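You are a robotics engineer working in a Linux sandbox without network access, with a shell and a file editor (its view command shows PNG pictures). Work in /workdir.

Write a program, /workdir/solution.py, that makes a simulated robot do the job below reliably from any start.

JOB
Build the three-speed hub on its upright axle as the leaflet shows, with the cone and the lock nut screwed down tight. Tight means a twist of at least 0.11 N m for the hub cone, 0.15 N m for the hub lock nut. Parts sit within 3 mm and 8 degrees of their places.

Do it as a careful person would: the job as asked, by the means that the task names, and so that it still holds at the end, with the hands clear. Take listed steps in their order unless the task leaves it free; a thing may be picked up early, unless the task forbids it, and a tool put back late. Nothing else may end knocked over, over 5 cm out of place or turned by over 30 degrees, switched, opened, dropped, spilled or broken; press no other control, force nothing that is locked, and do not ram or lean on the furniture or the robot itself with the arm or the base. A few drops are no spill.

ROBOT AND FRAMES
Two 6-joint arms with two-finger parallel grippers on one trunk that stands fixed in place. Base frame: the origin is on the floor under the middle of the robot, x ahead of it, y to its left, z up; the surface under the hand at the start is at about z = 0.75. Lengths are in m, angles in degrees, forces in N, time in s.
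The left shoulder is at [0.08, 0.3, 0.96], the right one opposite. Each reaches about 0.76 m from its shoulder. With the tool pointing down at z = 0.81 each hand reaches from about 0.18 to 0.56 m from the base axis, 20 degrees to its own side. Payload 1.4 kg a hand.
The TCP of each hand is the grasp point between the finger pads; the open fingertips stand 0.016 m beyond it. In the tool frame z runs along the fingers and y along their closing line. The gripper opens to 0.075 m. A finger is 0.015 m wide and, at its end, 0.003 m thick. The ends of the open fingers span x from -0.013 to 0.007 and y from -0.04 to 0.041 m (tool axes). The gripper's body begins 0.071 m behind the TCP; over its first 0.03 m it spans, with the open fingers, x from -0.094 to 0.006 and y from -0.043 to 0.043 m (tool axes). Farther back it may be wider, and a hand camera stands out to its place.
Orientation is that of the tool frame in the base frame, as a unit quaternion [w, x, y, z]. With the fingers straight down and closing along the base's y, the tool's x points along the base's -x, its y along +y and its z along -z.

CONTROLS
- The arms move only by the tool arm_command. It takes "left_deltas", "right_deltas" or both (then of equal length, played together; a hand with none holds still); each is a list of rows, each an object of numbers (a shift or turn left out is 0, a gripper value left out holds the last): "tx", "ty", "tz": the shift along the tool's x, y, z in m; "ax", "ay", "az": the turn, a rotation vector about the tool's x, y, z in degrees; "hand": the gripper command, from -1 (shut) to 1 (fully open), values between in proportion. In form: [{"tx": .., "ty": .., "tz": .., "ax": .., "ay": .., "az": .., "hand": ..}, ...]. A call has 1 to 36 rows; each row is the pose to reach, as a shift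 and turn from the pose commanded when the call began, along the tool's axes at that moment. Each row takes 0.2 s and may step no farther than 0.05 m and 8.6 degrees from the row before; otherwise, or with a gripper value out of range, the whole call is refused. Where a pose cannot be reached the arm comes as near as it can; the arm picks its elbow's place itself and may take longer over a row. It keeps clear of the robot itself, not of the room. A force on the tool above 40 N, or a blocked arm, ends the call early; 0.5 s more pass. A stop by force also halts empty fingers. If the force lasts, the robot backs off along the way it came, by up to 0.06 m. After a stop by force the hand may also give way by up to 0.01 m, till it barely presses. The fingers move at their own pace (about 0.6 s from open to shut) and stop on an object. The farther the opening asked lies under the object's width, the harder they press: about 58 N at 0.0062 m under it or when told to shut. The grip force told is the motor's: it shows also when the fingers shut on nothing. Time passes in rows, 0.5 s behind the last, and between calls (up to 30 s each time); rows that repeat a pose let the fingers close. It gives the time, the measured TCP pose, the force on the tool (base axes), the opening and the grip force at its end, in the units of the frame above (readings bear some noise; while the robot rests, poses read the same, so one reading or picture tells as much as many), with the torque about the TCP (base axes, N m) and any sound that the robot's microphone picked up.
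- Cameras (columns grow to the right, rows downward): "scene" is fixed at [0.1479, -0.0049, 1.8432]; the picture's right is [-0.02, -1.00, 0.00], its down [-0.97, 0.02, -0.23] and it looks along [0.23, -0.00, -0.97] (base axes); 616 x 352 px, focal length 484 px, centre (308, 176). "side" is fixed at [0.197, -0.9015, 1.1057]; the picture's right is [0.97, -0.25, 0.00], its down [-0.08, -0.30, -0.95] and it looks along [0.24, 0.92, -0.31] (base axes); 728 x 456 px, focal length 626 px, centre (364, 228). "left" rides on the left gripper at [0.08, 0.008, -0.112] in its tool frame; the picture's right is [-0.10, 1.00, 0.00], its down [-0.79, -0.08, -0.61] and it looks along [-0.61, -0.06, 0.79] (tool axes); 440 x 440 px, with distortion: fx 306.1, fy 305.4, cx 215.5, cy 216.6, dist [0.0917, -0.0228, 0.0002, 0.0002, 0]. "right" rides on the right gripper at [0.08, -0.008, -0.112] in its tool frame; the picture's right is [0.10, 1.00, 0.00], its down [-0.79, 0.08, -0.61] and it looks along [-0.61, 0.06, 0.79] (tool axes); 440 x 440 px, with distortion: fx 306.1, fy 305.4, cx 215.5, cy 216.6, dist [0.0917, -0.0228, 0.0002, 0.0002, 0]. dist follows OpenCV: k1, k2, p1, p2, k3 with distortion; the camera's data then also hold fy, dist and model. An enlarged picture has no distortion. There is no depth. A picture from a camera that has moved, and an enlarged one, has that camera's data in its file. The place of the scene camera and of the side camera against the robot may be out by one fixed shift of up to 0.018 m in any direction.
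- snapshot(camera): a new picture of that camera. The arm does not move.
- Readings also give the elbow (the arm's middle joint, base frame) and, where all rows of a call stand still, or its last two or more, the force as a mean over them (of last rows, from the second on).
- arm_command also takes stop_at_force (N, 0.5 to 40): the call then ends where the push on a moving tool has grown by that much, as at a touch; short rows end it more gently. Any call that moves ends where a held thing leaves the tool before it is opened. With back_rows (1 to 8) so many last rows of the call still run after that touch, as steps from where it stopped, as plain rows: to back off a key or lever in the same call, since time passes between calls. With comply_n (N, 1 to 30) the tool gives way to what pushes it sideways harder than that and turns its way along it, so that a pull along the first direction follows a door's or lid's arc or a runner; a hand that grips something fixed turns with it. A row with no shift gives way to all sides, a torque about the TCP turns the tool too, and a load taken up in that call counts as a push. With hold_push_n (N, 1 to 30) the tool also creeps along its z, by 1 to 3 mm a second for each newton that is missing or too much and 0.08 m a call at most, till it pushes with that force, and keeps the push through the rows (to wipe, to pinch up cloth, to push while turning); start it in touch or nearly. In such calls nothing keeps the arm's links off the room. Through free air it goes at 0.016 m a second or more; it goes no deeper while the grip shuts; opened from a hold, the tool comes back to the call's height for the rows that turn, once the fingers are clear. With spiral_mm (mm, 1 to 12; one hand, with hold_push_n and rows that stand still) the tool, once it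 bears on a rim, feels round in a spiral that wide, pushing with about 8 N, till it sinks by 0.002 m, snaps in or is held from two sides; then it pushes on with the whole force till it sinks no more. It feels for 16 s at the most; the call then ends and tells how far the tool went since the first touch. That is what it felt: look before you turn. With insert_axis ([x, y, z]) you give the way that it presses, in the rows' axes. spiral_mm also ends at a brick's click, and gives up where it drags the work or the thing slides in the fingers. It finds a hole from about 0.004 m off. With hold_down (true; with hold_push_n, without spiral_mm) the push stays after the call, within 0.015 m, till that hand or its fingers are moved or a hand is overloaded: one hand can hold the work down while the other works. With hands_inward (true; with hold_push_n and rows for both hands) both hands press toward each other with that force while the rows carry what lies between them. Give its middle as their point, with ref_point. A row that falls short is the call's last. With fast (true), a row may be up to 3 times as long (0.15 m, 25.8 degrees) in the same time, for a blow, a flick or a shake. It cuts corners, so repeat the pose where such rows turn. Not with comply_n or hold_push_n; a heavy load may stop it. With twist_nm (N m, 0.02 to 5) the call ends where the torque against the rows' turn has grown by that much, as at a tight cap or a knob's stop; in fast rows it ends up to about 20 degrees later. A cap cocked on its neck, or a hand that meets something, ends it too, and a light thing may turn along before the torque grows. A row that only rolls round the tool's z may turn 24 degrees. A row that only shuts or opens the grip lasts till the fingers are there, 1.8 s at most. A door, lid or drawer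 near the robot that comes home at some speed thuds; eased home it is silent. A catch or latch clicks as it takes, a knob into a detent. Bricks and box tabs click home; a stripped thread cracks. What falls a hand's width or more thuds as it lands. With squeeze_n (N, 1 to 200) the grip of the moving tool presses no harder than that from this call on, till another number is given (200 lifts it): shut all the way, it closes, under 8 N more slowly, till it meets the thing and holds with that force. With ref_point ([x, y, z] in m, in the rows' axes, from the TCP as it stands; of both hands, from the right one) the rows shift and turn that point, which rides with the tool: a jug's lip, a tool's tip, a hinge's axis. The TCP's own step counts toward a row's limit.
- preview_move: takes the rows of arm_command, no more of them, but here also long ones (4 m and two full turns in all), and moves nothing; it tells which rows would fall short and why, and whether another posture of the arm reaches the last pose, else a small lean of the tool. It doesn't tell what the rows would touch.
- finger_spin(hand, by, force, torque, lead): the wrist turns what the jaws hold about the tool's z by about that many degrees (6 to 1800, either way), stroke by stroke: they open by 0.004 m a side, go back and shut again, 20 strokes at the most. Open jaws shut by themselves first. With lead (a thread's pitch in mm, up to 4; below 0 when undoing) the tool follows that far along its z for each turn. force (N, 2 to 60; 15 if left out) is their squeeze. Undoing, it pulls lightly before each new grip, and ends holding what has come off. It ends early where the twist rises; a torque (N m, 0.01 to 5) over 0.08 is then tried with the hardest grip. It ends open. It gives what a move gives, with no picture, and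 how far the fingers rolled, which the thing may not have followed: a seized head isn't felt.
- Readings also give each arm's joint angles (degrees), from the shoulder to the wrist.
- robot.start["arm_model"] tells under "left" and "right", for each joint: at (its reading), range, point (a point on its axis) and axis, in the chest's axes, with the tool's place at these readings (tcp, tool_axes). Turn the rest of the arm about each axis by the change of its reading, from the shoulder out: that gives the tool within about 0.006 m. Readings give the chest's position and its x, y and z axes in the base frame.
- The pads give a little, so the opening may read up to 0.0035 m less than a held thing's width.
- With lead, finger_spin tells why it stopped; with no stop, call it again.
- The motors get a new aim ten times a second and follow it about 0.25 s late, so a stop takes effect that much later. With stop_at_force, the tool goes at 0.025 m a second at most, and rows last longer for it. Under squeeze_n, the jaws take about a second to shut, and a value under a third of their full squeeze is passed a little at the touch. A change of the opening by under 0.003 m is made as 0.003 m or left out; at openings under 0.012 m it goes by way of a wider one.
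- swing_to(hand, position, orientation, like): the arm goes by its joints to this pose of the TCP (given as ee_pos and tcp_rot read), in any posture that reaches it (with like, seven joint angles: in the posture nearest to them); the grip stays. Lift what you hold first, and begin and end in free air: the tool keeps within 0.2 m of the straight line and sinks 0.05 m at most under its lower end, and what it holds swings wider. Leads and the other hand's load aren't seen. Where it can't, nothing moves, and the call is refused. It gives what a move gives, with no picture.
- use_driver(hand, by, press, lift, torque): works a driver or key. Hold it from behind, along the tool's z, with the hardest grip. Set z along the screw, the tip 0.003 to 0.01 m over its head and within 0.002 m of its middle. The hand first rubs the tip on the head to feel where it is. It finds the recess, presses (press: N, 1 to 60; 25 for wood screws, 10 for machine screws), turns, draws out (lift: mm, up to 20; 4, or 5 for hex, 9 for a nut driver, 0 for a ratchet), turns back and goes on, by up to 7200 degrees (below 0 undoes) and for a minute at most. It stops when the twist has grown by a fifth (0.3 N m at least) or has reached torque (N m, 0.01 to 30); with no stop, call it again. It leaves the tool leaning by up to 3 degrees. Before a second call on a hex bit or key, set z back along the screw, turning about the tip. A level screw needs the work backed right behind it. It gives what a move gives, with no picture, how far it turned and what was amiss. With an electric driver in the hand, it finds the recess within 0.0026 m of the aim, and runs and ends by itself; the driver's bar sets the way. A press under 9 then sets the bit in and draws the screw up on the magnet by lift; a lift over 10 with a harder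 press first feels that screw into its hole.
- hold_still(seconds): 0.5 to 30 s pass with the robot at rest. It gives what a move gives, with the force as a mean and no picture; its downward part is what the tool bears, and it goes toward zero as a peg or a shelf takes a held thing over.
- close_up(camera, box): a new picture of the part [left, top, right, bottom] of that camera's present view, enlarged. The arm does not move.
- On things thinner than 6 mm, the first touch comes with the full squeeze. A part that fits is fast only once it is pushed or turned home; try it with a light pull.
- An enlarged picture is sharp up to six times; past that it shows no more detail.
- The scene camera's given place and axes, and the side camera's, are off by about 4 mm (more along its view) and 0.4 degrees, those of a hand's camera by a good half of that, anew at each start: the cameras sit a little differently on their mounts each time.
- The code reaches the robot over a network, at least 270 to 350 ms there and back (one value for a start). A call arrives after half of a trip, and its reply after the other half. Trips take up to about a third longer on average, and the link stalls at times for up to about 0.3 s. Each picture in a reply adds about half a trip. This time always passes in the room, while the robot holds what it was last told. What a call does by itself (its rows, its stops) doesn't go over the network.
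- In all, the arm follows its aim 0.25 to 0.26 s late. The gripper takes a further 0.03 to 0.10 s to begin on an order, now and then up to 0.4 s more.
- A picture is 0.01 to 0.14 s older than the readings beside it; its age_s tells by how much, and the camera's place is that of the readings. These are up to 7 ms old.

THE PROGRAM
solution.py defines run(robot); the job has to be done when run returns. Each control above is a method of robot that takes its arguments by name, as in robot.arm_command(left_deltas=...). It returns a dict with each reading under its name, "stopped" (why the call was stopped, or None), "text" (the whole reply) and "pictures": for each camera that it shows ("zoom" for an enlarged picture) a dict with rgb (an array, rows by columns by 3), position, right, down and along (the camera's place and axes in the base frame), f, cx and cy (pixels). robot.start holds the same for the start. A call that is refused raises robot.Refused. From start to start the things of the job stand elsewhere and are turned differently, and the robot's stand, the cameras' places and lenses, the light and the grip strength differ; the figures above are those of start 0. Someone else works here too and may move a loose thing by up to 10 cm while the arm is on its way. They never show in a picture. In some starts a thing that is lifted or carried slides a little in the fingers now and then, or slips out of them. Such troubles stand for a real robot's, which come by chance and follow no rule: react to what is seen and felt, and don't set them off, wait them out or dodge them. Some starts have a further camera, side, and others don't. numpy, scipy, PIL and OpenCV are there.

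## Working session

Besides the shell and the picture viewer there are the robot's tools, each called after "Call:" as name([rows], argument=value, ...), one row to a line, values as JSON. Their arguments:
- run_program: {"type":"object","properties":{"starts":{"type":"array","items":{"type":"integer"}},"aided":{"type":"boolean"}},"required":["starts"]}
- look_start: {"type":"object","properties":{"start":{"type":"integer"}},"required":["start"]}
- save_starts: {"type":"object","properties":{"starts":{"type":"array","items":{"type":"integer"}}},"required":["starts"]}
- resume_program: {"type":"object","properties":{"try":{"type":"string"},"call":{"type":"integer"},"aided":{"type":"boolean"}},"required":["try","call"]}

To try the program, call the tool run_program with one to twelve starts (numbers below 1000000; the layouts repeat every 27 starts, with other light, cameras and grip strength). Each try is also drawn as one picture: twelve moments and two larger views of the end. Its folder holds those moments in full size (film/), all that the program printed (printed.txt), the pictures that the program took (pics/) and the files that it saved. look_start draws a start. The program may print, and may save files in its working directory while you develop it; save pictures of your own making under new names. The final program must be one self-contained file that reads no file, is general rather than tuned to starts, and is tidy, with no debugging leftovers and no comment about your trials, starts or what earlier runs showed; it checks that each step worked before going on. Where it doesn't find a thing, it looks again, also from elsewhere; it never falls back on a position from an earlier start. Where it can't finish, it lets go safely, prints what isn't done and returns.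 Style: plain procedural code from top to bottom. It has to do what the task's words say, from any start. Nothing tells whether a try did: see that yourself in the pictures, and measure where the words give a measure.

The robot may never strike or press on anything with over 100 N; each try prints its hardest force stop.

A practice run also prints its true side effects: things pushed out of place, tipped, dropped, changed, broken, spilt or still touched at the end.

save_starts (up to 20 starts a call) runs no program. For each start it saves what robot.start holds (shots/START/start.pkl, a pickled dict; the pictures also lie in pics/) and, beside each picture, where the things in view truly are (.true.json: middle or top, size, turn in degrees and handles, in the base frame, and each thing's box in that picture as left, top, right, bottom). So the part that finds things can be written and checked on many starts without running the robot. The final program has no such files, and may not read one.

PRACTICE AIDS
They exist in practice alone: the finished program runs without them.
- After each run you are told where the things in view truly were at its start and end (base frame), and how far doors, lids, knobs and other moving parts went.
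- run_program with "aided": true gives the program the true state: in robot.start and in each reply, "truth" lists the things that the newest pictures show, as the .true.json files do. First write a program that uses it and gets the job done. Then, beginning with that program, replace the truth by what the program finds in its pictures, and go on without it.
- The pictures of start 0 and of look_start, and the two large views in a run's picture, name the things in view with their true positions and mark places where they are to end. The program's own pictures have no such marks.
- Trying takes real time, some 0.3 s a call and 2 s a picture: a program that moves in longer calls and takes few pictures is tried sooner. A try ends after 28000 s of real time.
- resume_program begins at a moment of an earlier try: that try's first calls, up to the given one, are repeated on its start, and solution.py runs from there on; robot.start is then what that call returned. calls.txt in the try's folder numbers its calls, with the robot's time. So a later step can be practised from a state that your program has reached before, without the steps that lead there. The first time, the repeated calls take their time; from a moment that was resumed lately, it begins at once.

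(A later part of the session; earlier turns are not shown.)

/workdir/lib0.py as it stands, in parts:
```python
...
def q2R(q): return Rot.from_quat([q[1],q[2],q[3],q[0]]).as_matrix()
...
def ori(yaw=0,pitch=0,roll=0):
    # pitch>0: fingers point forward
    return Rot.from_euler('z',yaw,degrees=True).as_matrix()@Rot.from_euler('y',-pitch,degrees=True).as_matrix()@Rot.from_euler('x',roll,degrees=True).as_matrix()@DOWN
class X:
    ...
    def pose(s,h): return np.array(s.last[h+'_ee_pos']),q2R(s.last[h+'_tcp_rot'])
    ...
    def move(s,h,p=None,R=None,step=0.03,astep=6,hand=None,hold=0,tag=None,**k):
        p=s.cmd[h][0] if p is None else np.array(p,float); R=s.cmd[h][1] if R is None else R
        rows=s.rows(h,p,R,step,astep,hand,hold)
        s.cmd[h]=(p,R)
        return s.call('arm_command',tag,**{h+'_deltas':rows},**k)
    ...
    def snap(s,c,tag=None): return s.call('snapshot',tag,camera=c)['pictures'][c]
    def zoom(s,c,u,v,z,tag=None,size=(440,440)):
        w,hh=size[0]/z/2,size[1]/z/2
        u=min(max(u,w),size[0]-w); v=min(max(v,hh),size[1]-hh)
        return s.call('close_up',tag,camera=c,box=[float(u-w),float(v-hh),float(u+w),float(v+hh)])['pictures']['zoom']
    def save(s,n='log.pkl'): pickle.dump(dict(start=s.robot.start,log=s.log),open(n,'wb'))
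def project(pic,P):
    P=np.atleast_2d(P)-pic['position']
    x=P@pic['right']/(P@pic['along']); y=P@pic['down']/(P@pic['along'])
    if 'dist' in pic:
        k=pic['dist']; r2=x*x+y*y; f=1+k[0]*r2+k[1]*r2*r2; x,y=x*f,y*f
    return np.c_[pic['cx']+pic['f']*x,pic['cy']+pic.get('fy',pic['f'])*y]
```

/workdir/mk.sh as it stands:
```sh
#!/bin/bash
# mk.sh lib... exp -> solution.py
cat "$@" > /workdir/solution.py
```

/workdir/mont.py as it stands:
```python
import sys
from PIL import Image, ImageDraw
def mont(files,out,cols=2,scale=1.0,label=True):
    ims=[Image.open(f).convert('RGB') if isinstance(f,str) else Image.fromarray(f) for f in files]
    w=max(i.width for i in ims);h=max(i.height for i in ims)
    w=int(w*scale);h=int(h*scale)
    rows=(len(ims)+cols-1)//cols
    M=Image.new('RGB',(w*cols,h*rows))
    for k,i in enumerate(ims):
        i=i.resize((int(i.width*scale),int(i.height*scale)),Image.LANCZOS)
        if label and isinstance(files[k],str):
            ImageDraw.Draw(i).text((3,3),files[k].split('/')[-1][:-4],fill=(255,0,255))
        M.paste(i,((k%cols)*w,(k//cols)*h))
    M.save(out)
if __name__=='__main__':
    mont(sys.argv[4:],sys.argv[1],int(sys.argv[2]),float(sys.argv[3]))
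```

```bash
cd /workdir; ls runs/004_start0; cat runs/004_start0/printed.txt | cut -c1-260 | head -140
```

```text
calls.txt
film
film.png
log.pkl
pics
printed.txt
solution.py
/workdir/runs/004_start0 2
t: 1.5
left_ee_pos: [0.3984, 0.3001, 0.8841]
left_tcp_rot: [0.001, 0.003, 1.0, 0.003]
left_force: [-0.1, 0.0, -0.5]
left_ft_torque: [-0.01, 0.0, -0.02]
left_width: 0.075
left_grasp_force: 0.1
left_joint angles: [0.2, 27.0, 0.0, 93.1, 59.8, 90.3, -0.1]
left_elbow: [0.2, 0.3, 1.1948]
right_ee_pos: [0.3989, -0.3002, 0.9747]
right_tcp_rot: [-0.003, -0.001, 1.0, -0.001]
right_force: [1.0, 0.2, -1.7]
right_ft_torque: [-0.02, -0.1, -0.01]
right_width: 0.075
right_grasp_force: 0.0
right_joint angles: [0.0, 25.2, 0.0, 74.9, 80.2, 90.1, -0.1]
right_elbow: [0.1922, -0.2999, 1.1988]
right joints allow a turn about the tool's z of: [120.0, -120.0]
chest position: [0.0, -0.0, 0.9601]
chest axes: [[1.0, 0.0, 0.0], [0.0, 1.0, 0.0], [0.0, 0.0, 1.0]] ['stopped', 'text', 't', 'left_ee_pos', 'left_tcp_rot', 'left_force', 'left_ft_torque', 'left_width', 'left_grasp_force', 'left_joint angles', 'left_elbow', 'right_ee_pos', 'right_tcp_rot', 'right
 t=1.5 wall 0.8 err mm [-1.1 -0.2 -5.3] deg [-0.11  0.34  0.11] F [1.0, 0.2, -1.7] [-0.02, -0.1, -0.01] [0.0, 25.2, 0.0, 74.9, 80.2, 90.1, -0.1]
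every row is in reach ['stopped', 'text', 'every row is in reach', 'pictures']
t: 3.2
left_ee_pos: [0.3984, 0.3003, 0.8841]
left_tcp_rot: [0.001, 0.003, 1.0, 0.003]
left_force: [0.6, 0.1, -0.8]
left_ft_torque: [0.02, 0.03, 0.0]
left_width: 0.075
left_grasp_force: 0.0
left_joint angles: [0.2, 27.0, 0.0, 93.1, 59.8, 90.3, -0.1]
left_elbow: [0.2, 0.3, 1.1948]
right_ee_pos: [0.3813, -0.148, 0.9795]
right_tcp_rot: [0.008, -0.257, 0.966, 0.002]
right_force: [-0.8, 0.2, -0.9]
right_ft_torque: [0.04, 0.0, -0.01]
right_width: 0.075
right_grasp_force: 0.0
right_joint angles: [25.8, 28.2, 0.0, 69.2, 81.7, 89.9, -4.1]
right_elbow: [0.1901, -0.237, 1.193]
chest position: [0.0, -0.0, 0.9601]
chest axes: [[1.0, 0.0, 0.0], [0.0, 1.0, 0.0], [0.0, 0.0, 1.0]] []
 t=3.2 wall 0.7 err mm [ 1.3  2.  -0.5] deg [ 0.46 -0.83 -0.2 ] F [-0.8, 0.2, -0.9] [0.04, 0.0, -0.01] [25.8, 28.2, 0.0, 69.2, 81.7, 89.9, -4.1]
t: 5.0
left_ee_pos: [0.3984, 0.3001, 0.8841]
left_tcp_rot: [0.001, 0.003, 1.0, 0.003]
left_force: [-0.1, 0.6, 0.6]
left_mean force: [0.09, -0.17, -0.14]
left_ft_torque: [-0.02, 0.0, 0.02]
left_width: 0.075
left_grasp_force: 0.1
left_joint angles: [0.2, 27.0, 0.0, 93.1, 59.8, 90.3, -0.1]
left_elbow: [0.2, 0.3, 1.1948]
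right_ee_pos: [0.3809, -0.1478, 0.9796]
right_tcp_rot: [0.007, -0.258, 0.966, 0.003]
right_force: [-2.7, -0.7, -1.2]
right_mean force: [-2.05, -0.49, -1.13]
right_ft_torque: [0.03, -0.06, 0.0]
right_width: 0.075
right_grasp_force: 0.2
right_joint angles: [25.8, 28.2, 0.0, 69.2, 81.7, 89.8, -4.0]
right_elbow: [0.1901, -0.237, 1.193]
chest position: [0.0, -0.0, 0.9601]
chest axes: [[1.0, 0.0, 0.0], [0.0, 1.0, 0.0], [0.0, 0.0, 1.0]]
 t=5.0 wall 0.8 err mm [ 0.9  2.2 -0.4] deg [ 0.54 -0.69 -0.09] F [-2.7, -0.7, -1.2] [0.03, -0.06, 0.0] [25.8, 28.2, 0.0, 69.2, 81.7, 89.8, -4.0]
taken ['stopped', 'text', 'taken', 'pictures']
ax0 +1 t=6.7 wall 0.7 err mm [-0.5  1.6  0.3] deg [ 0.31 -0.27 -0.09] F [-9.6, -3.3, -5.1] [0.11, -0.09, -0.05] [25.7, 28.6, 0.0, 68.6, 82.5, 89.8, -4.1]
ax0 +2 t=7.7 wall 0.5 err mm [-0.3  1.7  0. ] deg [ 0.45 -0.35 -0.09] F [-3.9, -1.4, -2.2] [0.02, -0.03, -0.04] [25.7, 28.8, 0.0, 68.3, 82.4, 89.8, -4.2]
ax0 +3 t=8.8 wall 0.5 err mm [-0.7  2.   0.6] deg [ 0.42 -0.24 -0.09] F [-2.8, -0.9, -0.8] [0.05, -0.05, -0.01] [25.7, 29.0, 0.0, 67.8, 82.7, 89.8, -4.2]
ax0 +4 t=9.8 wall 0.5 err mm [-0.8  2.   0.2] deg [ 0.42 -0.24 -0.09] F [-2.5, -1.3, -1.7] [0.05, -0.02, -0.03] [25.6, 29.2, 0.0, 67.7, 82.7, 89.8, -4.2]
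ax0 +5 t=10.8 wall 0.5 err mm [0.  1.8 0.4] deg [ 0.42 -0.24 -0.2 ] F [-1.8, -0.6, -1.1] [0.04, 0.0, -0.08] [25.5, 29.6, 0.0, 67.0, 83.0, 89.8, -4.3]
ax0 +6 t=11.9 wall 0.7 err mm [-0.9  1.9  0.6] deg [ 0.28 -0.16 -0.2 ] F [-6.7, -2.8, -5.0] [0.1, -0.1, -0.03] [25.5, 29.8, 0.0, 66.7, 83.3, 89.8, -4.3]
ax0 +7 t=12.9 wall 0.5 err mm [-0.4  2.4  0.6] deg [ 0.42 -0.24 -0.2 ] F [-9.3, -3.4, -3.7] [0.03, -0.06, -0.04] [25.5, 30.2, 0.0, 66.0, 83.4, 89.8, -4.4]
ax0 +8 t=13.9 wall 0.6 err mm [-0.4  2.3  0.4] deg [ 0.42 -0.24 -0.2 ] F [-3.1, -0.9, -1.4] [0.02, -0.04, -0.03] [25.4, 30.4, 0.0, 65.8, 83.4, 89.8, -4.4]
ax0 +7 t=15.0 wall 0.5 err mm [0.7 2.6 0.4] deg [ 0.34 -0.38 -0.2 ] F [4.7, 1.8, 3.6] [0.03, 0.03, 0.0] [25.4, 30.3, 0.0, 65.9, 83.3, 89.8, -4.4]
ax0 +6 t=16.0 wall 0.6 err mm [1.1 2.2 0.4] deg [ 0.28 -0.16 -0.2 ] F [1.0, 0.5, -0.9] [0.05, 0.02, -0.04] [25.4, 30.3, 0.0, 65.9, 83.5, 89.8, -4.4]
ax0 +5 t=17.0 wall 0.7 err mm [ 1.2  2.2 -0.5] deg [ 0.22  0.06 -0.09] F [2.6, 1.6, 0.7] [0.04, -0.01, -0.04] [25.5, 30.3, 0.0, 66.2, 83.4, 89.8, -4.4]
ax0 +4 t=18.1 wall 0.5 err mm [ 0.9  1.5 -1.2] deg [ 0.05  0.25 -0.09] F [2.9, 1.6, 1.0] [0.02, -0.03, -0.01] [25.5, 30.2, 0.0, 66.6, 83.4, 89.8, -4.4]
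ax0 +3 t=19.1 wall 0.5 err mm [ 1.5  1.7 -1.1] deg [ 0.05  0.25 -0.09] F [3.1, 2.6, 0.9] [0.03, -0.03, -0.02] [25.5, 30.1, 0.0, 66.6, 83.4, 89.8, -4.4]
ax0 +2 t=20.1 wall 0.5 err mm [ 0.5  0.7 -1.1] deg [-0.01  0.47 -0.09] F [3.4, 1.0, 1.2] [0.02, 0.03, -0.04] [25.5, 29.7, 0.0, 67.3, 83.4, 89.8, -4.4]
ax0 +1 t=21.2 wall 0.5 err mm [-1.   0.8 -1.5] deg [-0.15  0.55  0.02] F [3.6, 0.0, -1.4] [0.04, 0.0, 0.06] [25.7, 29.4, 0.0, 67.9, 83.3, 89.8, -4.4]
ax0 +0 t=22.2 wall 0.7 err mm [ 0.2  0.5 -1.6] deg [-0.04  0.58  0.02] F [3.3, 1.1, 1.1] [0.0, 0.02, 0.03] [25.6, 29.4, 0.0, 68.0, 83.2, 89.8, -4.4]
ax0 -1 t=23.2 wall 0.5 err mm [ 0.1  0.2 -1.5] deg [-0.15  0.55  0.02] F [2.9, 0.0, 1.4] [0.01, 0.05, 0.03] [25.7, 29.1, 0.0, 68.4, 83.1, 89.8, -4.4]
ax0 -2 t=24.3 wall 0.5 err mm [-0.4 -0.6 -1.2] deg [-0.15  0.55  0.02] F [3.3, 2.1, 1.8] [-0.01, 0.08, 0.02] [25.7, 28.7, 0.0, 68.9, 83.0, 89.8, -4.3]
ax0 -3 t=25.3 wall 0.5 err mm [ 0.3 -1.1 -1.8] deg [-0.18  0.66 -0.09] F [9.2, 5.3, 3.3] [0.04, 0.06, -0.01] [25.6, 28.5, 0.0, 69.3, 82.8, 89.8, -4.3]
ax0 -4 t=26.3 wall 0.6 err mm [ 0.5 -1.1 -1.5] deg [-0.18  0.66 -0.09] F [9.6, 5.5, 3.6] [-0.02, 0.1, 0.0] [25.6, 28.3, 0.0, 69.5, 82.8, 89.8, -4.3]
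ax0 -3 t=27.4 wall 0.7 err mm [-1.4 -0.5 -1.7] deg [-0.21  0.77  0.02] F [-1.1, -1.2, -1.9] [0.01, 0.01, 0.04] [25.8, 28.4, 0.0, 69.5, 82.9, 89.8, -4.2]
ax0 -2 t=28.4 wall 0.5 err mm [-1.9 -0.6 -1.5] deg [-0.18  0.66  0.02] F [-0.4, -1.2, -0.5] [0.04, 0.03, 0.04] [25.7, 28.4, 0.0, 69.4, 82.9, 89.8, -4.2]
ax0 -1 t=29.4 wall 0.5 err mm [-1.9 -0.5 -1. ] deg [-0.04  0.58 -0.09] F [-2.1, -1.1, -1.0] [0.03, 0.06, -0.03] [25.7, 28.4, 0.0, 69.3, 82.8, 89.8, -4.2]
ax0 +0 t=30.5 wall 0.5 err mm [-1.4 -0.8  0.7] deg [ 0.05  0.25 -0.2 ] F [-8.1, -2.4, -3.9] [0.05, -0.05, -0.02] [25.5, 28.5, 0.0, 68.7, 82.9, 89.8, -4.3]
ax1 +1 t=31.5 wall 0.5 err mm [-0.7 -0.3  0.8] deg [ 0.25 -0.05 -0.09] F [-2.2, -2.4, -1.2] [0.03, -0.01, 0.05] [25.7, 28.6, 0.0, 68.5, 82.9, 89.8, -4.2]
ax1 +2 t=32.5 wall 0.7 err mm [-0.3 -0.1  0.9] deg [0.22 0.06 0.02] F [-8.6, -4.4, -5.1] [0.08, -0.09, 0.01] [25.8, 28.8, 0.0, 68.1, 83.1, 89.8, -4.1]
ax1 +3 t=33.6 wall 0.5 err mm [ 0.6 -1.   1.4] deg [ 0.28 -0.16  0.02] F [-3.3, -1.0, -1.6] [0.07, 0.0, 0.06] [25.8, 28.8, 0.0, 68.0, 82.9, 89.8, -4.1]
ax1 +4 t=34.6 wall 0.5 err mm [ 0.6 -0.2  0.9] deg [ 0.28 -0.16  0.02] F [-2.3, -0.9, -1.1] [0.05, -0.03, 0.02] [26.0, 29.0, 0.0, 67.8, 82.9, 89.8, -4.0]
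ax1 +5 t=35.6 wall 0.5 err mm [ 0.6 -0.3  1. ] deg [ 0.28 -0.16  0.02] F [-1.0, -0.5, -0.3] [0.01, -0.02, 0.03] [26.2, 29.0, 0.0, 67.8, 82.9, 89.8, -3.9]
ax1 +6 t=36.6 wall 0.5 err mm [ 0.1 -0.5  0.9] deg [ 0.28 -0.16  0.02] F [-1.3, -0.5, 0.8] [0.05, 0.01, 0.02] [26.3, 29.0, 0.0, 67.8, 82.9, 89.8, -3.7]
ax1 +7 t=37.7 wall 0.7 err mm [ 0.6 -0.2  0.7] deg [ 0.42 -0.24  0.02] F [5.3, 1.4, 3.2] [0.01, 0.07, 0.1] [26.4, 29.1, 0.0, 67.6, 82.8, 89.8, -3.6]
ax1 +8 t=38.7 wall 0.6 err mm [ 0.1 -0.9  0.6] deg [ 0.25 -0.05  0.02] F [-7.8, -6.2, -4.5] [0.07, -0.1, 0.09] [26.5, 29.4, 0.0, 67.4, 83.1, 89.8, -3.5]
ax1 +7 t=39.8 wall 0.5 err mm [0.9 0.3 0.6] deg [ 0.42 -0.24  0.02] F [-0.2, -0.9, -0.2] [-0.01, 0.0, 0.04] [26.5, 29.3, 0.0, 67.4, 82.9, 89.8, -3.5]
ax1 +6 t=40.8 wall 0.6 err mm [ 1.2 -0.1  0.7] deg [ 0.28 -0.16 -0.2 ] F [-4.7, -1.8, -0.9] [0.05, -0.05, -0.04] [26.2, 29.3, 0.0, 67.4, 83.0, 89.8, -3.6]
ax1 +5 t=41.8 wall 0.6 err mm [1.  2.4 0.4] deg [ 0.42 -0.24  0.02] F [1.8, 0.5, 3.2] [-0.04, 0.06, 0.07] [26.5, 29.3, 0.0, 67.4, 82.9, 89.8, -3.5]
ax1 +4 t=42.9 wall 0.7 err mm [1.1 1.5 0.8] deg [ 0.28 -0.16 -0.2 ] F [3.9, 2.0, 1.4] [0.02, 0.0, -0.07] [26.2, 29.3, 0.0, 67.4, 83.0, 89.8, -3.6]
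ax1 +3 t=43.9 wall 0.5 err mm [1.1 2.  0.3] deg [ 0.25 -0.05 -0.09] F [1.4, 1.0, 0.9] [0.03, -0.03, -0.05] [26.1, 29.3, 0.0, 67.5, 83.0, 89.8, -3.7]
ax1 +2 t=44.9 wall 0.5 err mm [ 0.6  1.6 -0.7] deg [ 0.22  0.06 -0.09] F [8.9, 5.9, 3.4] [-0.03, 0.12, -0.09] [26.0, 29.2, 0.0, 67.9, 82.9, 89.8, -3.9]
ax1 +1 t=46.0 wall 0.5 err mm [ 0.4  1.5 -1. ] deg [ 0.05  0.25 -0.2 ] F [2.1, 1.4, 1.3] [0.03, -0.01, -0.02] [25.8, 29.3, 0.0, 67.9, 83.0, 89.8, -4.0]
ax1 +0 t=47.0 wall 0.5 err mm [ 0.5  2.6 -1.1] deg [ 0.05  0.25 -0.2 ] F [2.0, 1.6, 0.9] [0.04, 0.04, 0.0] [25.8, 29.3, 0.0, 68.0, 83.0, 89.8, -4.0]
ax1 -1 t=48.0 wall 0.7 err mm [ 0.3  0.9 -2. ] deg [-0.01  0.47 -0.2 ] F [2.7, 1.5, 0.9] [-0.03, 0.02, 0.0] [25.6, 29.1, 0.0, 68.4, 82.9, 89.8, -4.3]
ax1 -2 t=49.0 wall 0.5 err mm [-0.6  1.3 -1.7] deg [-0.04  0.58 -0.2 ] F [2.4, 2.0, 0.2] [0.0, 0.02, -0.04] [25.5, 29.0, 0.0, 68.6, 82.9, 89.8, -4.3]
ax1 -3 t=50.1 wall 0.6 err mm [-1.4  0.9 -1.7] deg [-0.18  0.66 -0.2 ] F [-3.7, -2.1, -1.6] [0.03, -0.04, 0.01] [25.4, 28.7, 0.0, 69.0, 82.9, 89.8, -4.4]
ax1 -4 t=51.1 wall 0.6 err mm [-1.1  0.4 -1.7] deg [-0.18  0.66 -0.2 ] F [-3.9, -1.0, -2.4] [0.01, -0.04, -0.07] [25.2, 28.7, 0.0, 69.1, 82.9, 89.8, -4.6]
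ax1 -3 t=52.1 wall 0.6 err mm [-1.1  0.3 -1.8] deg [-0.18  0.66 -0.09] F [-6.9, -3.1, -3.2] [0.04, 0.04, 0.0] [25.3, 28.7, 0.0, 69.1, 82.8, 89.8, -4.6]
ax1 -2 t=53.2 wall 0.7 err mm [-1.9  0.3 -1.8] deg [-0.18  0.66  0.02] F [-2.9, -1.3, -1.8] [0.0, 0.02, 0.04] [25.5, 28.7, 0.0, 69.1, 82.9, 89.8, -4.5]
ax1 -1 t=54.2 wall 0.6 err mm [-1.4 -0.6 -1.5] deg [-0.04  0.58  0.02] F [-1.3, -0.1, -1.4] [0.05, -0.02, 0.01] [25.5, 28.6, 0.0, 69.0, 82.9, 89.8, -4.5]
ax1 +0 t=55.2 wall 0.5 err mm [-1.3 -1.2 -1.2] deg [-0.01  0.47  0.02] F [0.1, -1.5, 0.1] [0.0, 0.03, 0.03] [25.5, 28.6, 0.0, 69.0, 82.8, 89.8, -4.5]
ax2 +1 t=56.3 wall 0.5 err mm [-1.4 -1.1 -1.2] deg [-0.01  0.47  0.02] F [-2.5, -2.2, -3.0] [0.04, -0.1, 0.09] [25.6, 28.6, 0.0, 68.7, 83.0, 89.8, -4.5]
ax2 +2 t=57.3 wall 0.5 err mm [ 0.3  0.  -0.4] deg [0.22 0.06 0.02] F [4.3, 1.4, 1.3] [-0.01, 0.08, 0.09] [25.6, 28.6, 0.0, 68.2, 83.0, 89.8, -4.5]
ax2 +3 t=58.3 wall 0.7 err mm [ 0.3 -0.3 -1.5] deg [0.22 0.06 0.02] F [-0.7, -0.9, -0.8] [0.06, -0.02, 0.03] [25.5, 28.7, 0.0, 68.2, 83.1, 89.8, -4.5]
ax2 +4 t=59.4 wall 0.6 err mm [-0.6 -0.4 -0.1] deg [0.22 0.06 0.02] F [6.5, 3.0, 2.2] [0.09, -0.14, 0.06] [25.6, 28.6, 0.0, 67.8, 83.6, 89.8, -4.4]
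ax2 +5 t=60.4 wall 0.5 err mm [ 0.4 -0.3 -1.5] deg [ 0.14 -0.08  0.02] F [-1.1, 0.2, -0.9] [0.07, -0.03, 0.0] [25.5, 28.7, 0.0, 67.8, 83.5, 89.8, -4.5]
ax2 +6 t=61.4 wall 0.5 err mm [-0.1 -0.5 -1.7] deg [0.22 0.06 0.02] F [-1.5, -0.6, -2.1] [0.05, -0.02, -0.01] [25.5, 28.7, 0.0, 67.6, 83.7, 89.8, -4.5]
ax2 +7 t=62.5 wall 0.5 err mm [ 0.2 -0.5 -1.2] deg [ 0.14 -0.08  0.02] F [-2.2, -0.4, -0.7] [0.03, -0.05, 0.0] [25.5, 28.7, 0.0, 67.2, 84.0, 89.8, -4.5]
ax2 +8 t=63.5 wall 0.7 err mm [-0.2 -0.4 -0.8] deg [ 0.14 -0.08  0.02] F [4.4, 1.7, 0.2] [0.04, -0.1, 0.04] [25.6, 28.6, 0.0, 66.9, 84.3, 89.8, -4.4]
ax2 +7 t=64.5 wall 0.6 err mm [ 0.  -0.5 -0.3] deg [ 0.14 -0.08  0.02] F [-2.7, -1.9, -0.5] [0.03, -0.02, 0.02] [25.5, 28.7, 0.0, 66.9, 84.2, 89.8, -4.5]
ax2 +6 t=65.6 wall 0.5 err mm [ 0.2 -0.5  0.7] deg [ 0.17 -0.19  0.02] F [-1.3, -0.7, -0.4] [-0.01, 0.0, -0.01] [25.5, 28.7, 0.0, 66.9, 84.1, 89.8, -4.5]
ax2 +5 t=66.6 wall 0.5 err mm [ 0.3 -0.4  1.6] deg [ 0.17 -0.19  0.02] F [0.4, 0.3, 0.7] [0.0, 0.04, -0.04] [25.5, 28.7, 0.0, 67.0, 84.1, 89.8, -4.5]
ax2 +4 t=67.6 wall 0.5 err mm [-1.2 -0.6  0.5] deg [0.05 0.25 0.02] F [-8.9, -4.7, -4.6] [0.09, -0.09, 0.03] [25.6, 28.7, 0.0, 67.5, 84.0, 89.8, -4.4]
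ax2 +3 t=68.7 wall 0.7 err mm [ 0.  -0.5  1.4] deg [ 0.25 -0.05  0.02] F [1.6, -1.1, 1.2] [-0.01, 0.04, 0.01] [25.5, 28.7, 0.0, 67.5, 83.7, 89.8, -4.4]
ax2 +2 t=69.7 wall 0.5 err mm [-0.1 -0.6  2.4] deg [0.22 0.06 0.02] F [0.8, 0.0, -0.1] [-0.02, 0.05, 0.03] [25.5, 28.7, 0.0, 67.5, 83.8, 89.8, -4.4]
ax2 +1 t=70.7 wall 0.5 err mm [-0.5 -1.6  2.1] deg [ 0.08  0.14 -0.2 ] F [-0.4, -0.1, -2.3] [0.07, -0.05, -0.04] [25.4, 28.6, 0.0, 67.9, 83.6, 89.8, -4.4]
ax2 +0 t=71.8 wall 0.6 err mm [-0.4 -0.4  1.4] deg [0.08 0.14 0.02] F [5.3, 1.5, 2.8] [0.0, 0.07, -0.01] [25.6, 28.6, 0.0, 68.3, 83.2, 89.8, -4.4]
ax2 -1 t=72.9 wall 0.5 err mm [-0.7 -0.4  2.2] deg [0.05 0.25 0.02] F [2.2, 0.5, 0.9] [0.01, 0.06, 0.02] [25.6, 28.7, 0.0, 68.3, 83.2, 89.8, -4.4]
ax2 -2 t=73.9 wall 0.7 err mm [-1.6 -1.  -0.2] deg [-0.01  0.47  0.02] F [1.5, 0.3, 1.6] [0.06, 0.07, 0.0] [25.6, 28.6, 0.0, 69.2, 82.6, 89.8, -4.4]
ax2 -3 t=75.0 wall 0.5 err mm [-0.3 -0.8  0.4] deg [ 0.08  0.14 -0.09] F [4.0, 2.2, 2.4] [-0.05, 0.11, 0.04] [25.5, 28.6, 0.0, 69.2, 82.3, 89.8, -4.4]
ax2 -4 t=76.0 wall 0.5 err mm [-0.6 -0.4  1.3] deg [0.05 0.25 0.02] F [-0.3, 0.7, 0.0] [-0.01, 0.0, 0.02] [25.6, 28.7, 0.0, 69.2, 82.3, 89.9, -4.4]
ax2 -3 t=77.0 wall 0.5 err mm [-0.6 -0.5  0.3] deg [0.05 0.25 0.02] F [0.0, -0.3, -0.4] [0.03, 0.01, 0.02] [25.6, 28.7, 0.0, 69.2, 82.3, 89.9, -4.4]
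ax2 -2 t=78.1 wall 0.5 err mm [-0.8 -0.4 -0.6] deg [0.05 0.25 0.02] F [-1.2, -0.7, -0.9] [0.05, 0.01, 0.01] [25.6, 28.7, 0.0, 69.2, 82.4, 89.9, -4.4]
ax2 -1 t=79.1 wall 0.7 err mm [-0.2 -0.4 -0.6] deg [0.22 0.06 0.02] F [0.6, 0.1, 0.2] [0.04, -0.01, 0.0] [25.5, 28.6, 0.0, 69.0, 82.4, 89.9, -4.4]
ax2 +0 t=80.1 wall 0.5 err mm [-0.3 -0.4 -1.1] deg [0.08 0.14 0.02] F [-2.0, -1.1, -1.4] [0.01, -0.04, 0.04] [25.6, 28.7, 0.0, 68.8, 82.6, 89.9, -4.4]
```

```bash
cd /workdir; cat > t1.py <<'EOF'
import numpy as np,cv2,pickle
from mont import mont
ims=[]
for s,c in [(0,'right'),(1,'right'),(2,'left'),(4,'left'),(6,'right'),(8,'right'),(10,'left'),(11,'right')]:
    im=pickle.load(open(f'shots/{s}/start.pkl','rb'))['pictures'][c]['rgb'][:260]
    f=np.log(cv2.GaussianBlur(im.astype(np.float32),(0,0),1.0)+4)
    a=f[...,0]-f[...,1]; b=f[...,1]-f[...,2]
    ma,mb=np.median(a[:180]),np.median(b[:180])
    print(s,c,ma,mb,np.percentile(a[:180],[10,90]),np.percentile(b[:180],[10,90]))
    v=np.dstack([128+(a-ma)*500,128+(b-mb)*300,128+0*a]).clip(0,255).astype(np.uint8)
    ims+= [im,v]
mont(ims,'tmp/a.png',4)
EOF
python3 t1.py
```

```text
0 right 0.20017457 0.3877275 [0.18297291 0.22340984] [0.36212192 0.41517835]
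1 right 0.15753031 0.3378334 [-8.82625580e-05  1.86767197e-01] [0.00064373 0.3665648 ]
2 left 0.22385836 0.40453792 [0.19820952 0.25046377] [0.37477665 0.43256326]
4 left 0.24593353 0.39542985 [0.22106724 0.28041749] [0.3600502  0.43840523]
6 right 0.26340032 0.40510392 [0.24556155 0.29397678] [0.35319333 0.4331697 ]
8 right 0.19574976 0.3518095 [0.17728033 0.22014437] [0.32288504 0.37859488]
10 left 0.27920675 0.45090866 [0.22708979 0.31261606] [0.39773679 0.51841152]
11 right 0.27911973 0.44338727 [0.26191945 0.29966688] [0.41502757 0.46696765]
```

View /workdir/tmp/a.png

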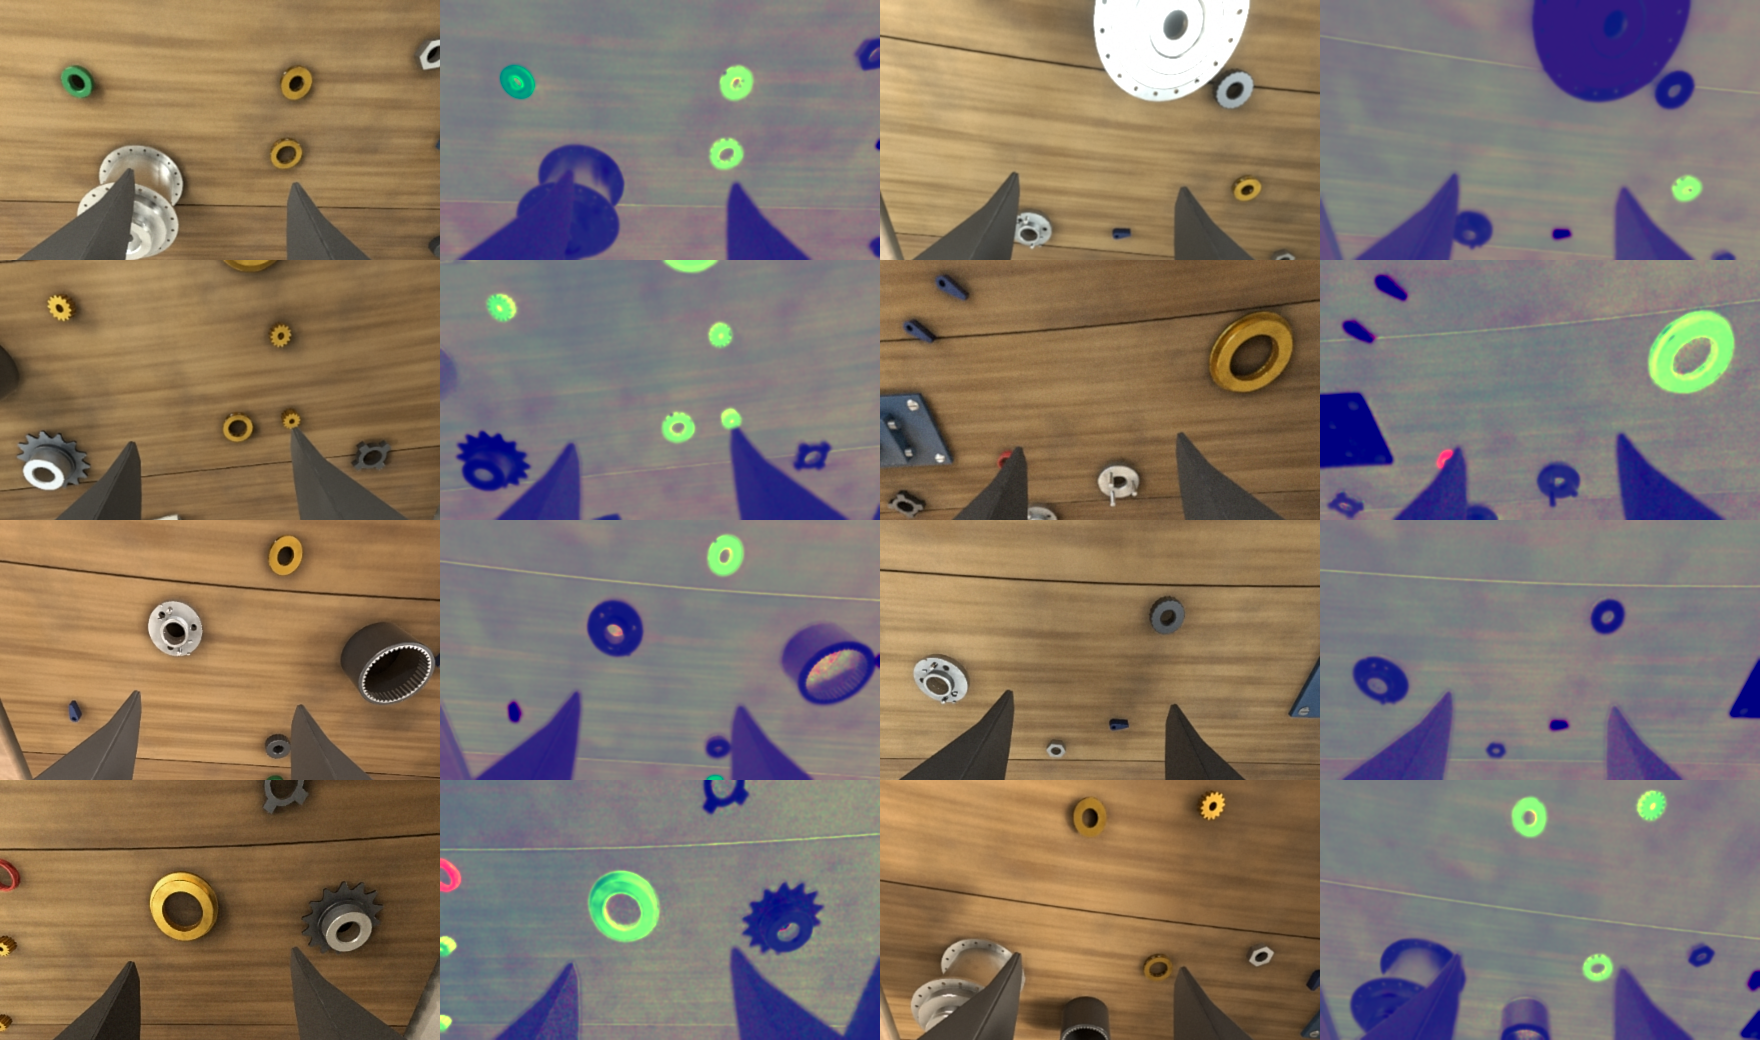

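View /workdir/runs/004_start0/film.png

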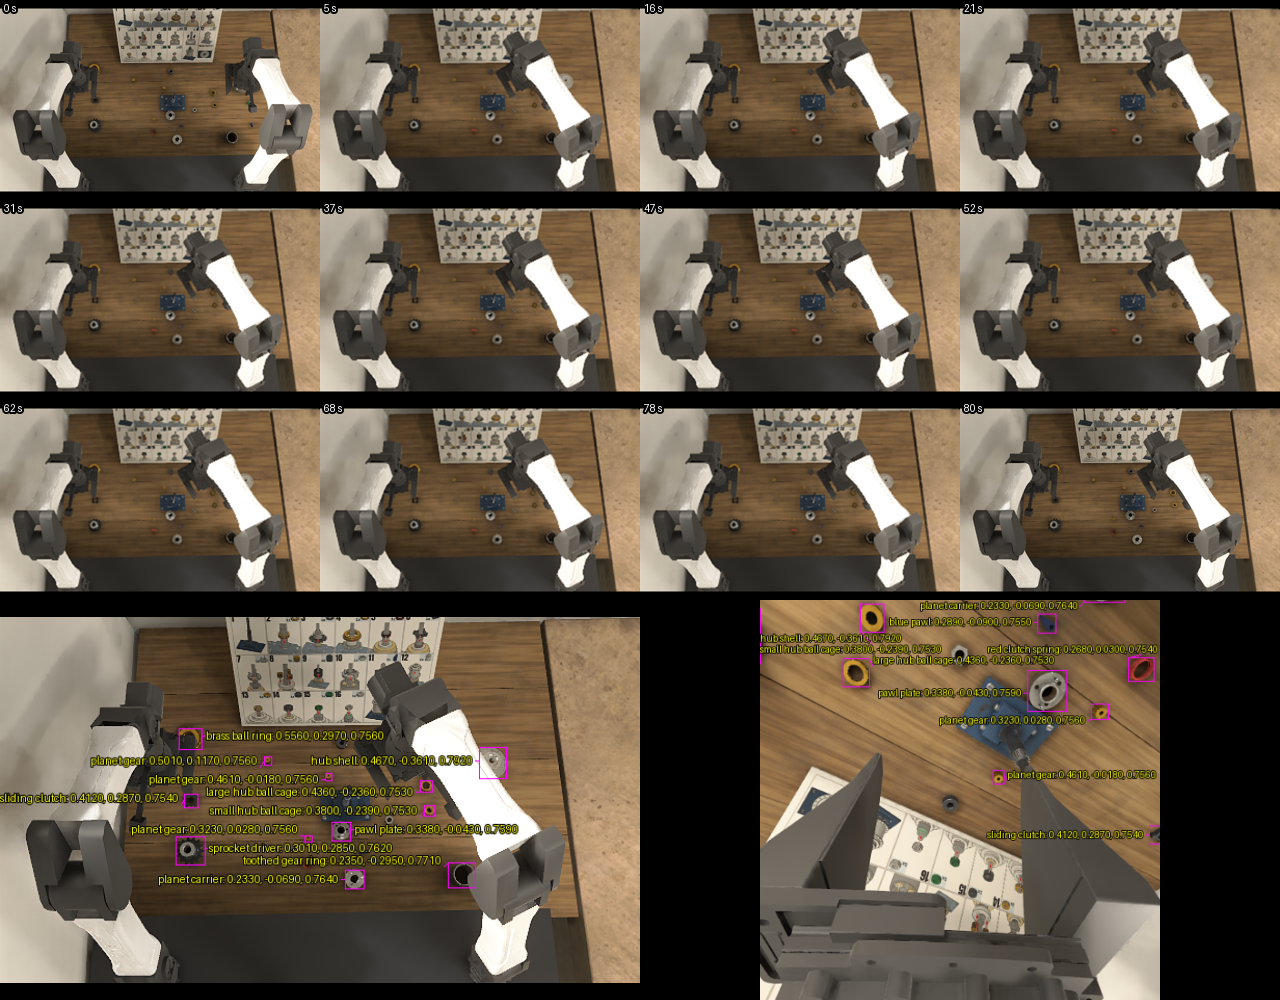

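```bash
cd /workdir; cat >> lib0.py <<'EOF'
CAM={'left':np.array([0.08,0.008,-0.112]),'right':np.array([0.08,-0.008,-0.112])}
def camaxes(x,h):
    p=x.robot.start['pictures'][h]; R=q2R(x.robot.start[h+'_tcp_rot'])
    return R.T@np.c_[p['right'],p['down'],p['along']]
def aim(x,h,T,R,u,v,d):
    ray=camaxes(x,h)@np.array([(u-215.5)/306,(v-216.6)/306,1]); ray/=np.linalg.norm(ray)
    return np.array(T)-R@(CAM[h]+ray*d)
def blobnear(pic,uv):
    f=np.log(cv2.GaussianBlur(pic['rgb'].astype(np.float32),(0,0),1.0)+4)
    a=f[...,0]-f[...,1]; b=f[...,1]-f[...,2]
    m=np.hypot((a-np.median(a[:180]))*1.5,b-np.median(b[:180]))>0.2
    n,l,st,c=cv2.connectedComponentsWithStats(cv2.morphologyEx(m.astype(np.uint8),cv2.MORPH_OPEN,np.ones((3,3))))
    k=1+np.argmin(np.linalg.norm(c[1:]-uv,axis=1))
    return (st[k,:2]+st[k,2:4]/2,st[k,2:4].max()) if np.linalg.norm(c[k]-uv)<45 else (uv,150)
def travel(x,h,p,R,z=0.96):
    c=x.cmd[h][0]; p=np.array(p)
    if c[2]<z: x.move(h,[c[0],c[1],z])
    x.move(h,[p[0],p[1],max(z,p[2])],R,step=0.04,astep=8)
    if p[2]<z: x.move(h,p,R)
EOF
cat > e2.py <<'EOF'
def run(robot):
    x=X(robot)
    parts=dict(cageL=(0.436,-0.236,0.757),cageS=(0.38,-0.239,0.757),spacer=(0.386,-0.397,0.758),pawl=(0.289,-0.393,0.759),ring=(0.235,-0.295,0.78),shell=(0.467,-0.361,0.82),
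      nut=(0.36,-0.145,0.758),carrier=(0.233,-0.069,0.765),plate=(0.338,-0.043,0.76),cone=(0.545,-0.052,0.76),
      planet=(0.323,0.028,0.762),spring=(0.268,0.03,0.759),clutch=(0.412,0.287,0.758),driver=(0.301,0.285,0.765),brass=(0.556,0.297,0.762))
    try:
        h='right'
        for n,T in parts.items():
            if n=='planet':
                travel(x,h,[0.35,-0.35,0.96],ori(0)); h='left'
            az=np.degrees(np.arctan2(T[1]-(0.3 if h=='left' else -0.3),T[0]-0.06))
            if n=='plate': az=95
            if n=='planet': az=-80
            for k,(pitch,v,d) in enumerate([(-18,105,0.16),(8,165,0.17)]):
                R=ori(az,pitch); p=aim(x,h,T,R,215,v,d+(0.03 if n=='shell' else 0))
                if n in('plate','cone'): p=aim(x,h,T,R,215,v,0.285)
                if k==0: travel(x,h,p,R)
                else: x.move(h,p,R)
                pic=x.snap(h,n); uv,s=blobnear(pic,project(pic,T)[0])
                x.zoom(h,*uv,min(6,440/(s*1.15)),n)
                print(n,k,np.round(uv-project(pic,T)[0]),x.last['stopped'],np.round(x.pose(h)[0]-p,3))
        travel(x,h,[0.35,0.35,0.96],ori(0))
    finally:
        x.save()
EOF
./mk.sh lib0.py e2.py
```

```text
(no output)
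```

Call:
run_program(starts=[0], aided=true)

```text
start 0: the program ran to its end; ended at 146 s after 124 calls; force stops 2, the hardest at 46 N; side effects: none; picture: runs/005_start0/film.png
truly, at the start (base frame, m): large hub ball cage middle [0.436, -0.236, 0.753], turned 66.0 degrees; sprocket driver middle [0.301, 0.285, 0.762], turned -131.0 degrees; brass ball ring middle [0.556, 0.297, 0.756], turned 57.0 degrees; red clutch spring middle [0.268, 0.03, 0.754], turned 122.0 degrees; sliding clutch middle [0.412, 0.287, 0.754], turned 44.0 degrees; planet carrier middle [0.233, -0.069, 0.764], turned 62.0 degrees; toothed gear ring middle [0.235, -0.295, 0.771], turned -39.0 degrees; pawl plate middle [0.338, -0.043, 0.759], turned -170.0 degrees; hub shell middle [0.467, -0.361, 0.792], turned -130.0 degrees; small hub ball cage middle [0.38, -0.239, 0.753], turned 103.0 degrees; green axle spacer middle [0.386, -0.397, 0.754], turned 79.0 degrees; planet gear middle [0.323, 0.028, 0.756], turned 55.0 degrees; planet gear middle [0.461, -0.018, 0.756], turned 50.0 degrees; planet gear middle [0.501, 0.117, 0.756], turned 83.0 degrees; blue pawl middle [0.289, -0.393, 0.755], turned 96.0 degrees; blue pawl middle [0.289, -0.09, 0.755], turned 168.0 degrees
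truly, at the end (base frame, m): large hub ball cage middle [0.436, -0.236, 0.753], turned 66.0 degrees; sprocket driver middle [0.379, 0.284, 0.762], turned -129.0 degrees; brass ball ring middle [0.556, 0.297, 0.756], turned 57.0 degrees; red clutch spring middle [0.268, 0.03, 0.754], turned 122.0 degrees; sliding clutch middle [0.435, 0.283, 0.754], turned 23.0 degrees; planet carrier middle [0.233, -0.069, 0.764], turned 62.0 degrees; toothed gear ring middle [0.209, -0.299, 0.771], turned -34.0 degrees; pawl plate middle [0.338, -0.043, 0.759], turned -170.0 degrees; hub shell middle [0.498, -0.386, 0.792], turned -112.0 degrees; small hub ball cage middle [0.38, -0.239, 0.753], turned 103.0 degrees; green axle spacer middle [0.386, -0.397, 0.754], turned 79.0 degrees; planet gear middle [0.323, 0.028, 0.756], turned 55.0 degrees; planet gear middle [0.461, -0.018, 0.756], turned 50.0 degrees; planet gear middle [0.501, 0.117, 0.756], turned 83.0 degrees; blue pawl middle [0.289, -0.393, 0.755], turned 96.0 degrees; blue pawl middle [0.289, -0.09, 0.755], turned 168.0 degrees
cageL 0 [ -3. -10.] None [-0.018 -0.051  0.008]
cageL 1 [-4. -7.] None [-0.019 -0.046 -0.009]
cageS 0 [ -4. -11.] None [-0.017 -0.044 -0.007]
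cageS 1 [-3.  1.] None [-0.018 -0.039 -0.019]
spacer 0 [ -8. -18.] None [-0.039 -0.045 -0.009]
spacer 1 [0. 0.] None [-0.035 -0.041 -0.022]
pawl 0 [-15. -15.] None [-0.035 -0.036 -0.017]
pawl 1 [-17. -19.] None [ 0.004 -0.05  -0.025]
ring 0 [-8.  0.] None [ 0.001 -0.042 -0.028]
ring 1 [0. 0.] None [ 0.004 -0.037 -0.032]
shell 0 [0. 0.] None [-0.051 -0.049 -0.051]
shell 1 [0. 0.] None [ 0.012 -0.048 -0.07 ]
nut 0 [ -6. -17.] None [-0.023 -0.036 -0.028]
nut 1 [-5. -7.] stopped in row 3 (right hand): the force on the tool passed its limit at 46 N (the readings are from after the stop); the commanded pose is now the measured one [ 0.008 -0.018 -0.019]
carrier 0 [0. 0.] None [ 0.172 -0.102 -0.023]
carrier 1 [0. 0.] None [ 0.189 -0.064 -0.032]
plate 0 [0. 0.] None [ 0.145 -0.149 -0.049]
plate 1 [0. 0.] None [ 0.079 -0.129 -0.072]
cone 0 [  6. -19.] None [-0.036 -0.248 -0.049]
cone 1 [  8. -22.] None [ 0.016 -0.224 -0.064]
planet 0 [ 1. -0.] None [0.055 0.131 0.001]
planet 1 [0. 1.] None [ 0.028  0.122 -0.008]
spring 0 [15.  9.] None [ 0.057  0.109 -0.   ]
spring 1 [4. 4.] None [ 0.037  0.087 -0.013]
clutch 0 [0. 0.] None [-0.142  0.062 -0.009]
clutch 1 [0. 0.] None [-0.132  0.046 -0.02 ]
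driver 0 [0. 0.] None [-0.124  0.021 -0.02 ]
driver 1 [-13.   3.] None [-0.084  0.013 -0.03 ]
brass 0 [0. 0.] stopped in row 5 (left hand): the force on the tool passed its limit at 41 N (the readings are from after the stop); the commanded pose is now the measured one [-0.263  0.033 -0.008]
brass 1 [0. 0.] None [-0.255  0.021 -0.014]
```

```bash
cd /workdir; cat > t2.py <<'EOF'
from lib0 import *
import sys
L=pickle.load(open('runs/005_start0/log.pkl','rb'))['log']
for e in L[:22]:
    if e['name']!='arm_command': continue
    h='right' if 'right_deltas' in e['args'] else 'left'
    r=e['r']; c,Rc=e['cmd'][h]
    print(len(e['args'][h+'_deltas']),{k:round(v,3) for k,v in e['args'][h+'_deltas'][-1].items()},np.round(c,3),r[h+'_ee_pos'],np.round(Rot.from_matrix(q2R(r[h+'_tcp_rot'])@Rc.T).as_rotvec(degrees=True),1),r[h+'_joint angles'],r['stopped'], [k for k in r if not k.startswith(('left_','right_','chest'))])
print(L[1]['r']['text'][:1500])
EOF
python3 t2.py
```

```text
3 {'tx': -0.0, 'ty': -0.0, 'tz': -0.077, 'ax': 0.0, 'ay': 0.0, 'az': 0.0} [ 0.399 -0.302  0.96 ] [0.3984, -0.3027, 0.9551] [-0.   0.5 -0.1] [-0.2, 24.9, 0.0, 79.9, 75.5, 90.4, -0.3] None ['stopped', 'text', 't', "right joints allow a turn about the tool's z of", 'truth', 'pictures']
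3 {'tx': -0.078, 'ty': 0.077, 'tz': -0.0, 'ax': 1.14, 'ay': 18.158, 'az': -9.524} [ 0.477 -0.225  0.96 ] [0.4239, -0.2748, 0.9595] [  1.2 -12.7  -6.1] [4.0, 37.2, 0.0, 61.0, 87.1, 90.3, 0.6] None ['stopped', 'text', 't', 'right hand out of reach, approached as far as the arm can', "right joints allow a turn about the tool's z of", 'truth', 'pictures']
6 {'tx': -0.054, 'ty': 0.0, 'tz': 0.166, 'ax': 0.0, 'ay': 0.0, 'az': 0.0} [ 0.477 -0.225  0.786] [0.4596, -0.2762, 0.7938] [  1.1 -12.6  -6.4] [3.5, 53.1, 0.0, 71.5, 60.8, 90.3, 0.3] None ['stopped', 'text', 't', "right joints allow a turn about the tool's z of", 'truth', 'pictures']
5 {'tx': 0.048, 'ty': -0.003, 'tz': 0.006, 'ax': -0.0, 'ay': -26.0, 'az': 0.0} [ 0.431 -0.236  0.795] [0.4116, -0.2818, 0.786] [  0.7 -11.5  -6.4] [3.2, 24.5, 0.0, 122.6, 13.4, 90.5, -0.1] None ['stopped', 'text', 't', "right joints allow a turn about the tool's z of", 'truth', 'pictures']
6 {'tx': -0.023, 'ty': 0.0, 'tz': -0.164, 'ax': 0.0, 'ay': 0.0, 'az': 0.0} [ 0.431 -0.236  0.96 ] [0.3742, -0.2826, 0.9474] [  0.8 -11.8  -6.3] [3.4, 1.1, 0.0, 110.8, 48.3, 90.6, 0.0] None ['stopped', 'text', 't', "right joints allow a turn about the tool's z of", 'truth', 'pictures']
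4 {'tx': 0.008, 'ty': 0.01, 'tz': -0.001, 'ax': 0.1, 'ay': 25.999, 'az': -1.138} [ 0.421 -0.227  0.96 ] [0.3681, -0.2733, 0.9478] [  1.1 -12.7  -6.4] [5.1, 23.1, 0.0, 85.2, 77.0, 90.5, 0.9] None ['stopped', 'text', 't', "right joints allow a turn about the tool's z of", 'truth', 'pictures']
6 {'tx': -0.054, 'ty': 0.0, 'tz': 0.166, 'ax': 0.0, 'ay': 0.0, 'az': 0.0} [ 0.421 -0.227  0.786] [0.4042, -0.2716, 0.779] [  0.8 -12.1  -6.4] [4.9, 43.8, 0.0, 93.0, 49.2, 90.7, 0.8] None ['stopped', 'text', 't', "right joints allow a turn about the tool's z of", 'truth', 'pictures']
5 {'tx': 0.048, 'ty': -0.003, 'tz': 0.006, 'ax': 0.0, 'ay': -26.0, 'az': -0.0} [ 0.375 -0.239  0.795] [0.3564, -0.2784, 0.7755] [  0.8 -11.9  -6.6] [4.6, 17.1, 0.0, 137.6, 5.3, 90.8, 0.2] None ['stopped', 'text', 't', "right joints allow a turn about the tool's z of", 'truth', 'pictures']
6 {'tx': -0.023, 'ty': 0.0, 'tz': -0.164, 'ax': 0.0, 'ay': 0.0, 'az': 0.0} [ 0.375 -0.239  0.96 ] [0.3221, -0.2793, 0.9368] [  0.8 -12.1  -6.5] [5.1, -10.3, 0.0, 123.6, 46.5, 91.0, 0.5] None ['stopped', 'text', 't', "right joints allow a turn about the tool's z of", 'truth', 'pictures']
5 {'tx': -0.021, 'ty': -0.173, 'tz': 0.003, 'ax': -2.405, 'ay': 25.501, 'az': 27.49} [ 0.428 -0.405  0.96 ] [0.3559, -0.4496, 0.9463] [  0.6 -12.6  -6.4] [-28.1, 29.8, 0.0, 76.1, 80.9, 85.8, -6.1] None ['stopped', 'text', 't', "right joints allow a turn about the tool's z of", 'truth', 'pictures']
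6 {'tx': -0.054, 'ty': 0.0, 'tz': 0.165, 'ax': 0.0, 'ay': 0.0, 'az': 0.0} [ 0.428 -0.405  0.787] [0.3892, -0.4504, 0.778] [  0.7 -12.1  -6.3] [-26.0, 48.0, 0.0, 85.6, 53.5, 85.7, -4.1] None ['stopped', 'text', 't', "right joints allow a turn about the tool's z of", 'truth', 'pictures']
5 {'tx': 0.048, 'ty': -0.003, 'tz': 0.006, 'ax': 0.0, 'ay': -26.0, 'az': -0.0} [ 0.381 -0.395  0.796] [0.3465, -0.4354, 0.7731] [  0.8 -11.7  -6.4] [-28.1, 21.7, 0.0, 131.2, 8.7, 83.7, -3.8] None ['stopped', 'text', 't', "right joints allow a turn about the tool's z of", 'truth', 'pictures']
t: 2.5
left_ee_pos: [0.3984, 0.3006, 0.8841]
left_tcp_rot: [0.001, 0.002, 1.0, 0.003]
left_force: [-0.6, -0.3, -0.9]
left_ft_torque: [0.02, 0.03, 0.01]
left_width: 0.075
left_grasp_force: 0.0
left_joint angles: [0.1, 27.0, 0.0, 93.1, 59.8, 90.3, -0.1]
left_elbow: [0.2, 0.3, 1.1948]
right_ee_pos: [0.4239, -0.2748, 0.9595]
right_tcp_rot: [-0.046, -0.03, 0.998, -0.004]
right_force: [6.6, 0.4, 1.5]
right_ft_torque: [-0.03, 0.1, 0.01]
right_width: 0.075
right_grasp_force: 0.0
right_joint angles: [4.0, 37.2, 0.0, 61.0, 87.1, 90.3, 0.6]
right_elbow: [0.2391, -0.287, 1.17]
right hand out of reach, approached as far as the arm can: row 2 (row 2: joint 4 at its end (1 is at the shoulder); short by 0.038 m and 7.0 degrees)
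right joints allow a turn about the tool's z of: [120.0, -120.0]
chest position: [0.0, -0.0, 0.9601]
chest axes: [[1.0, 0.0, 0.0], [0.0, 1.0, 0.0], [0.0, 0.0, 1.0]]
```

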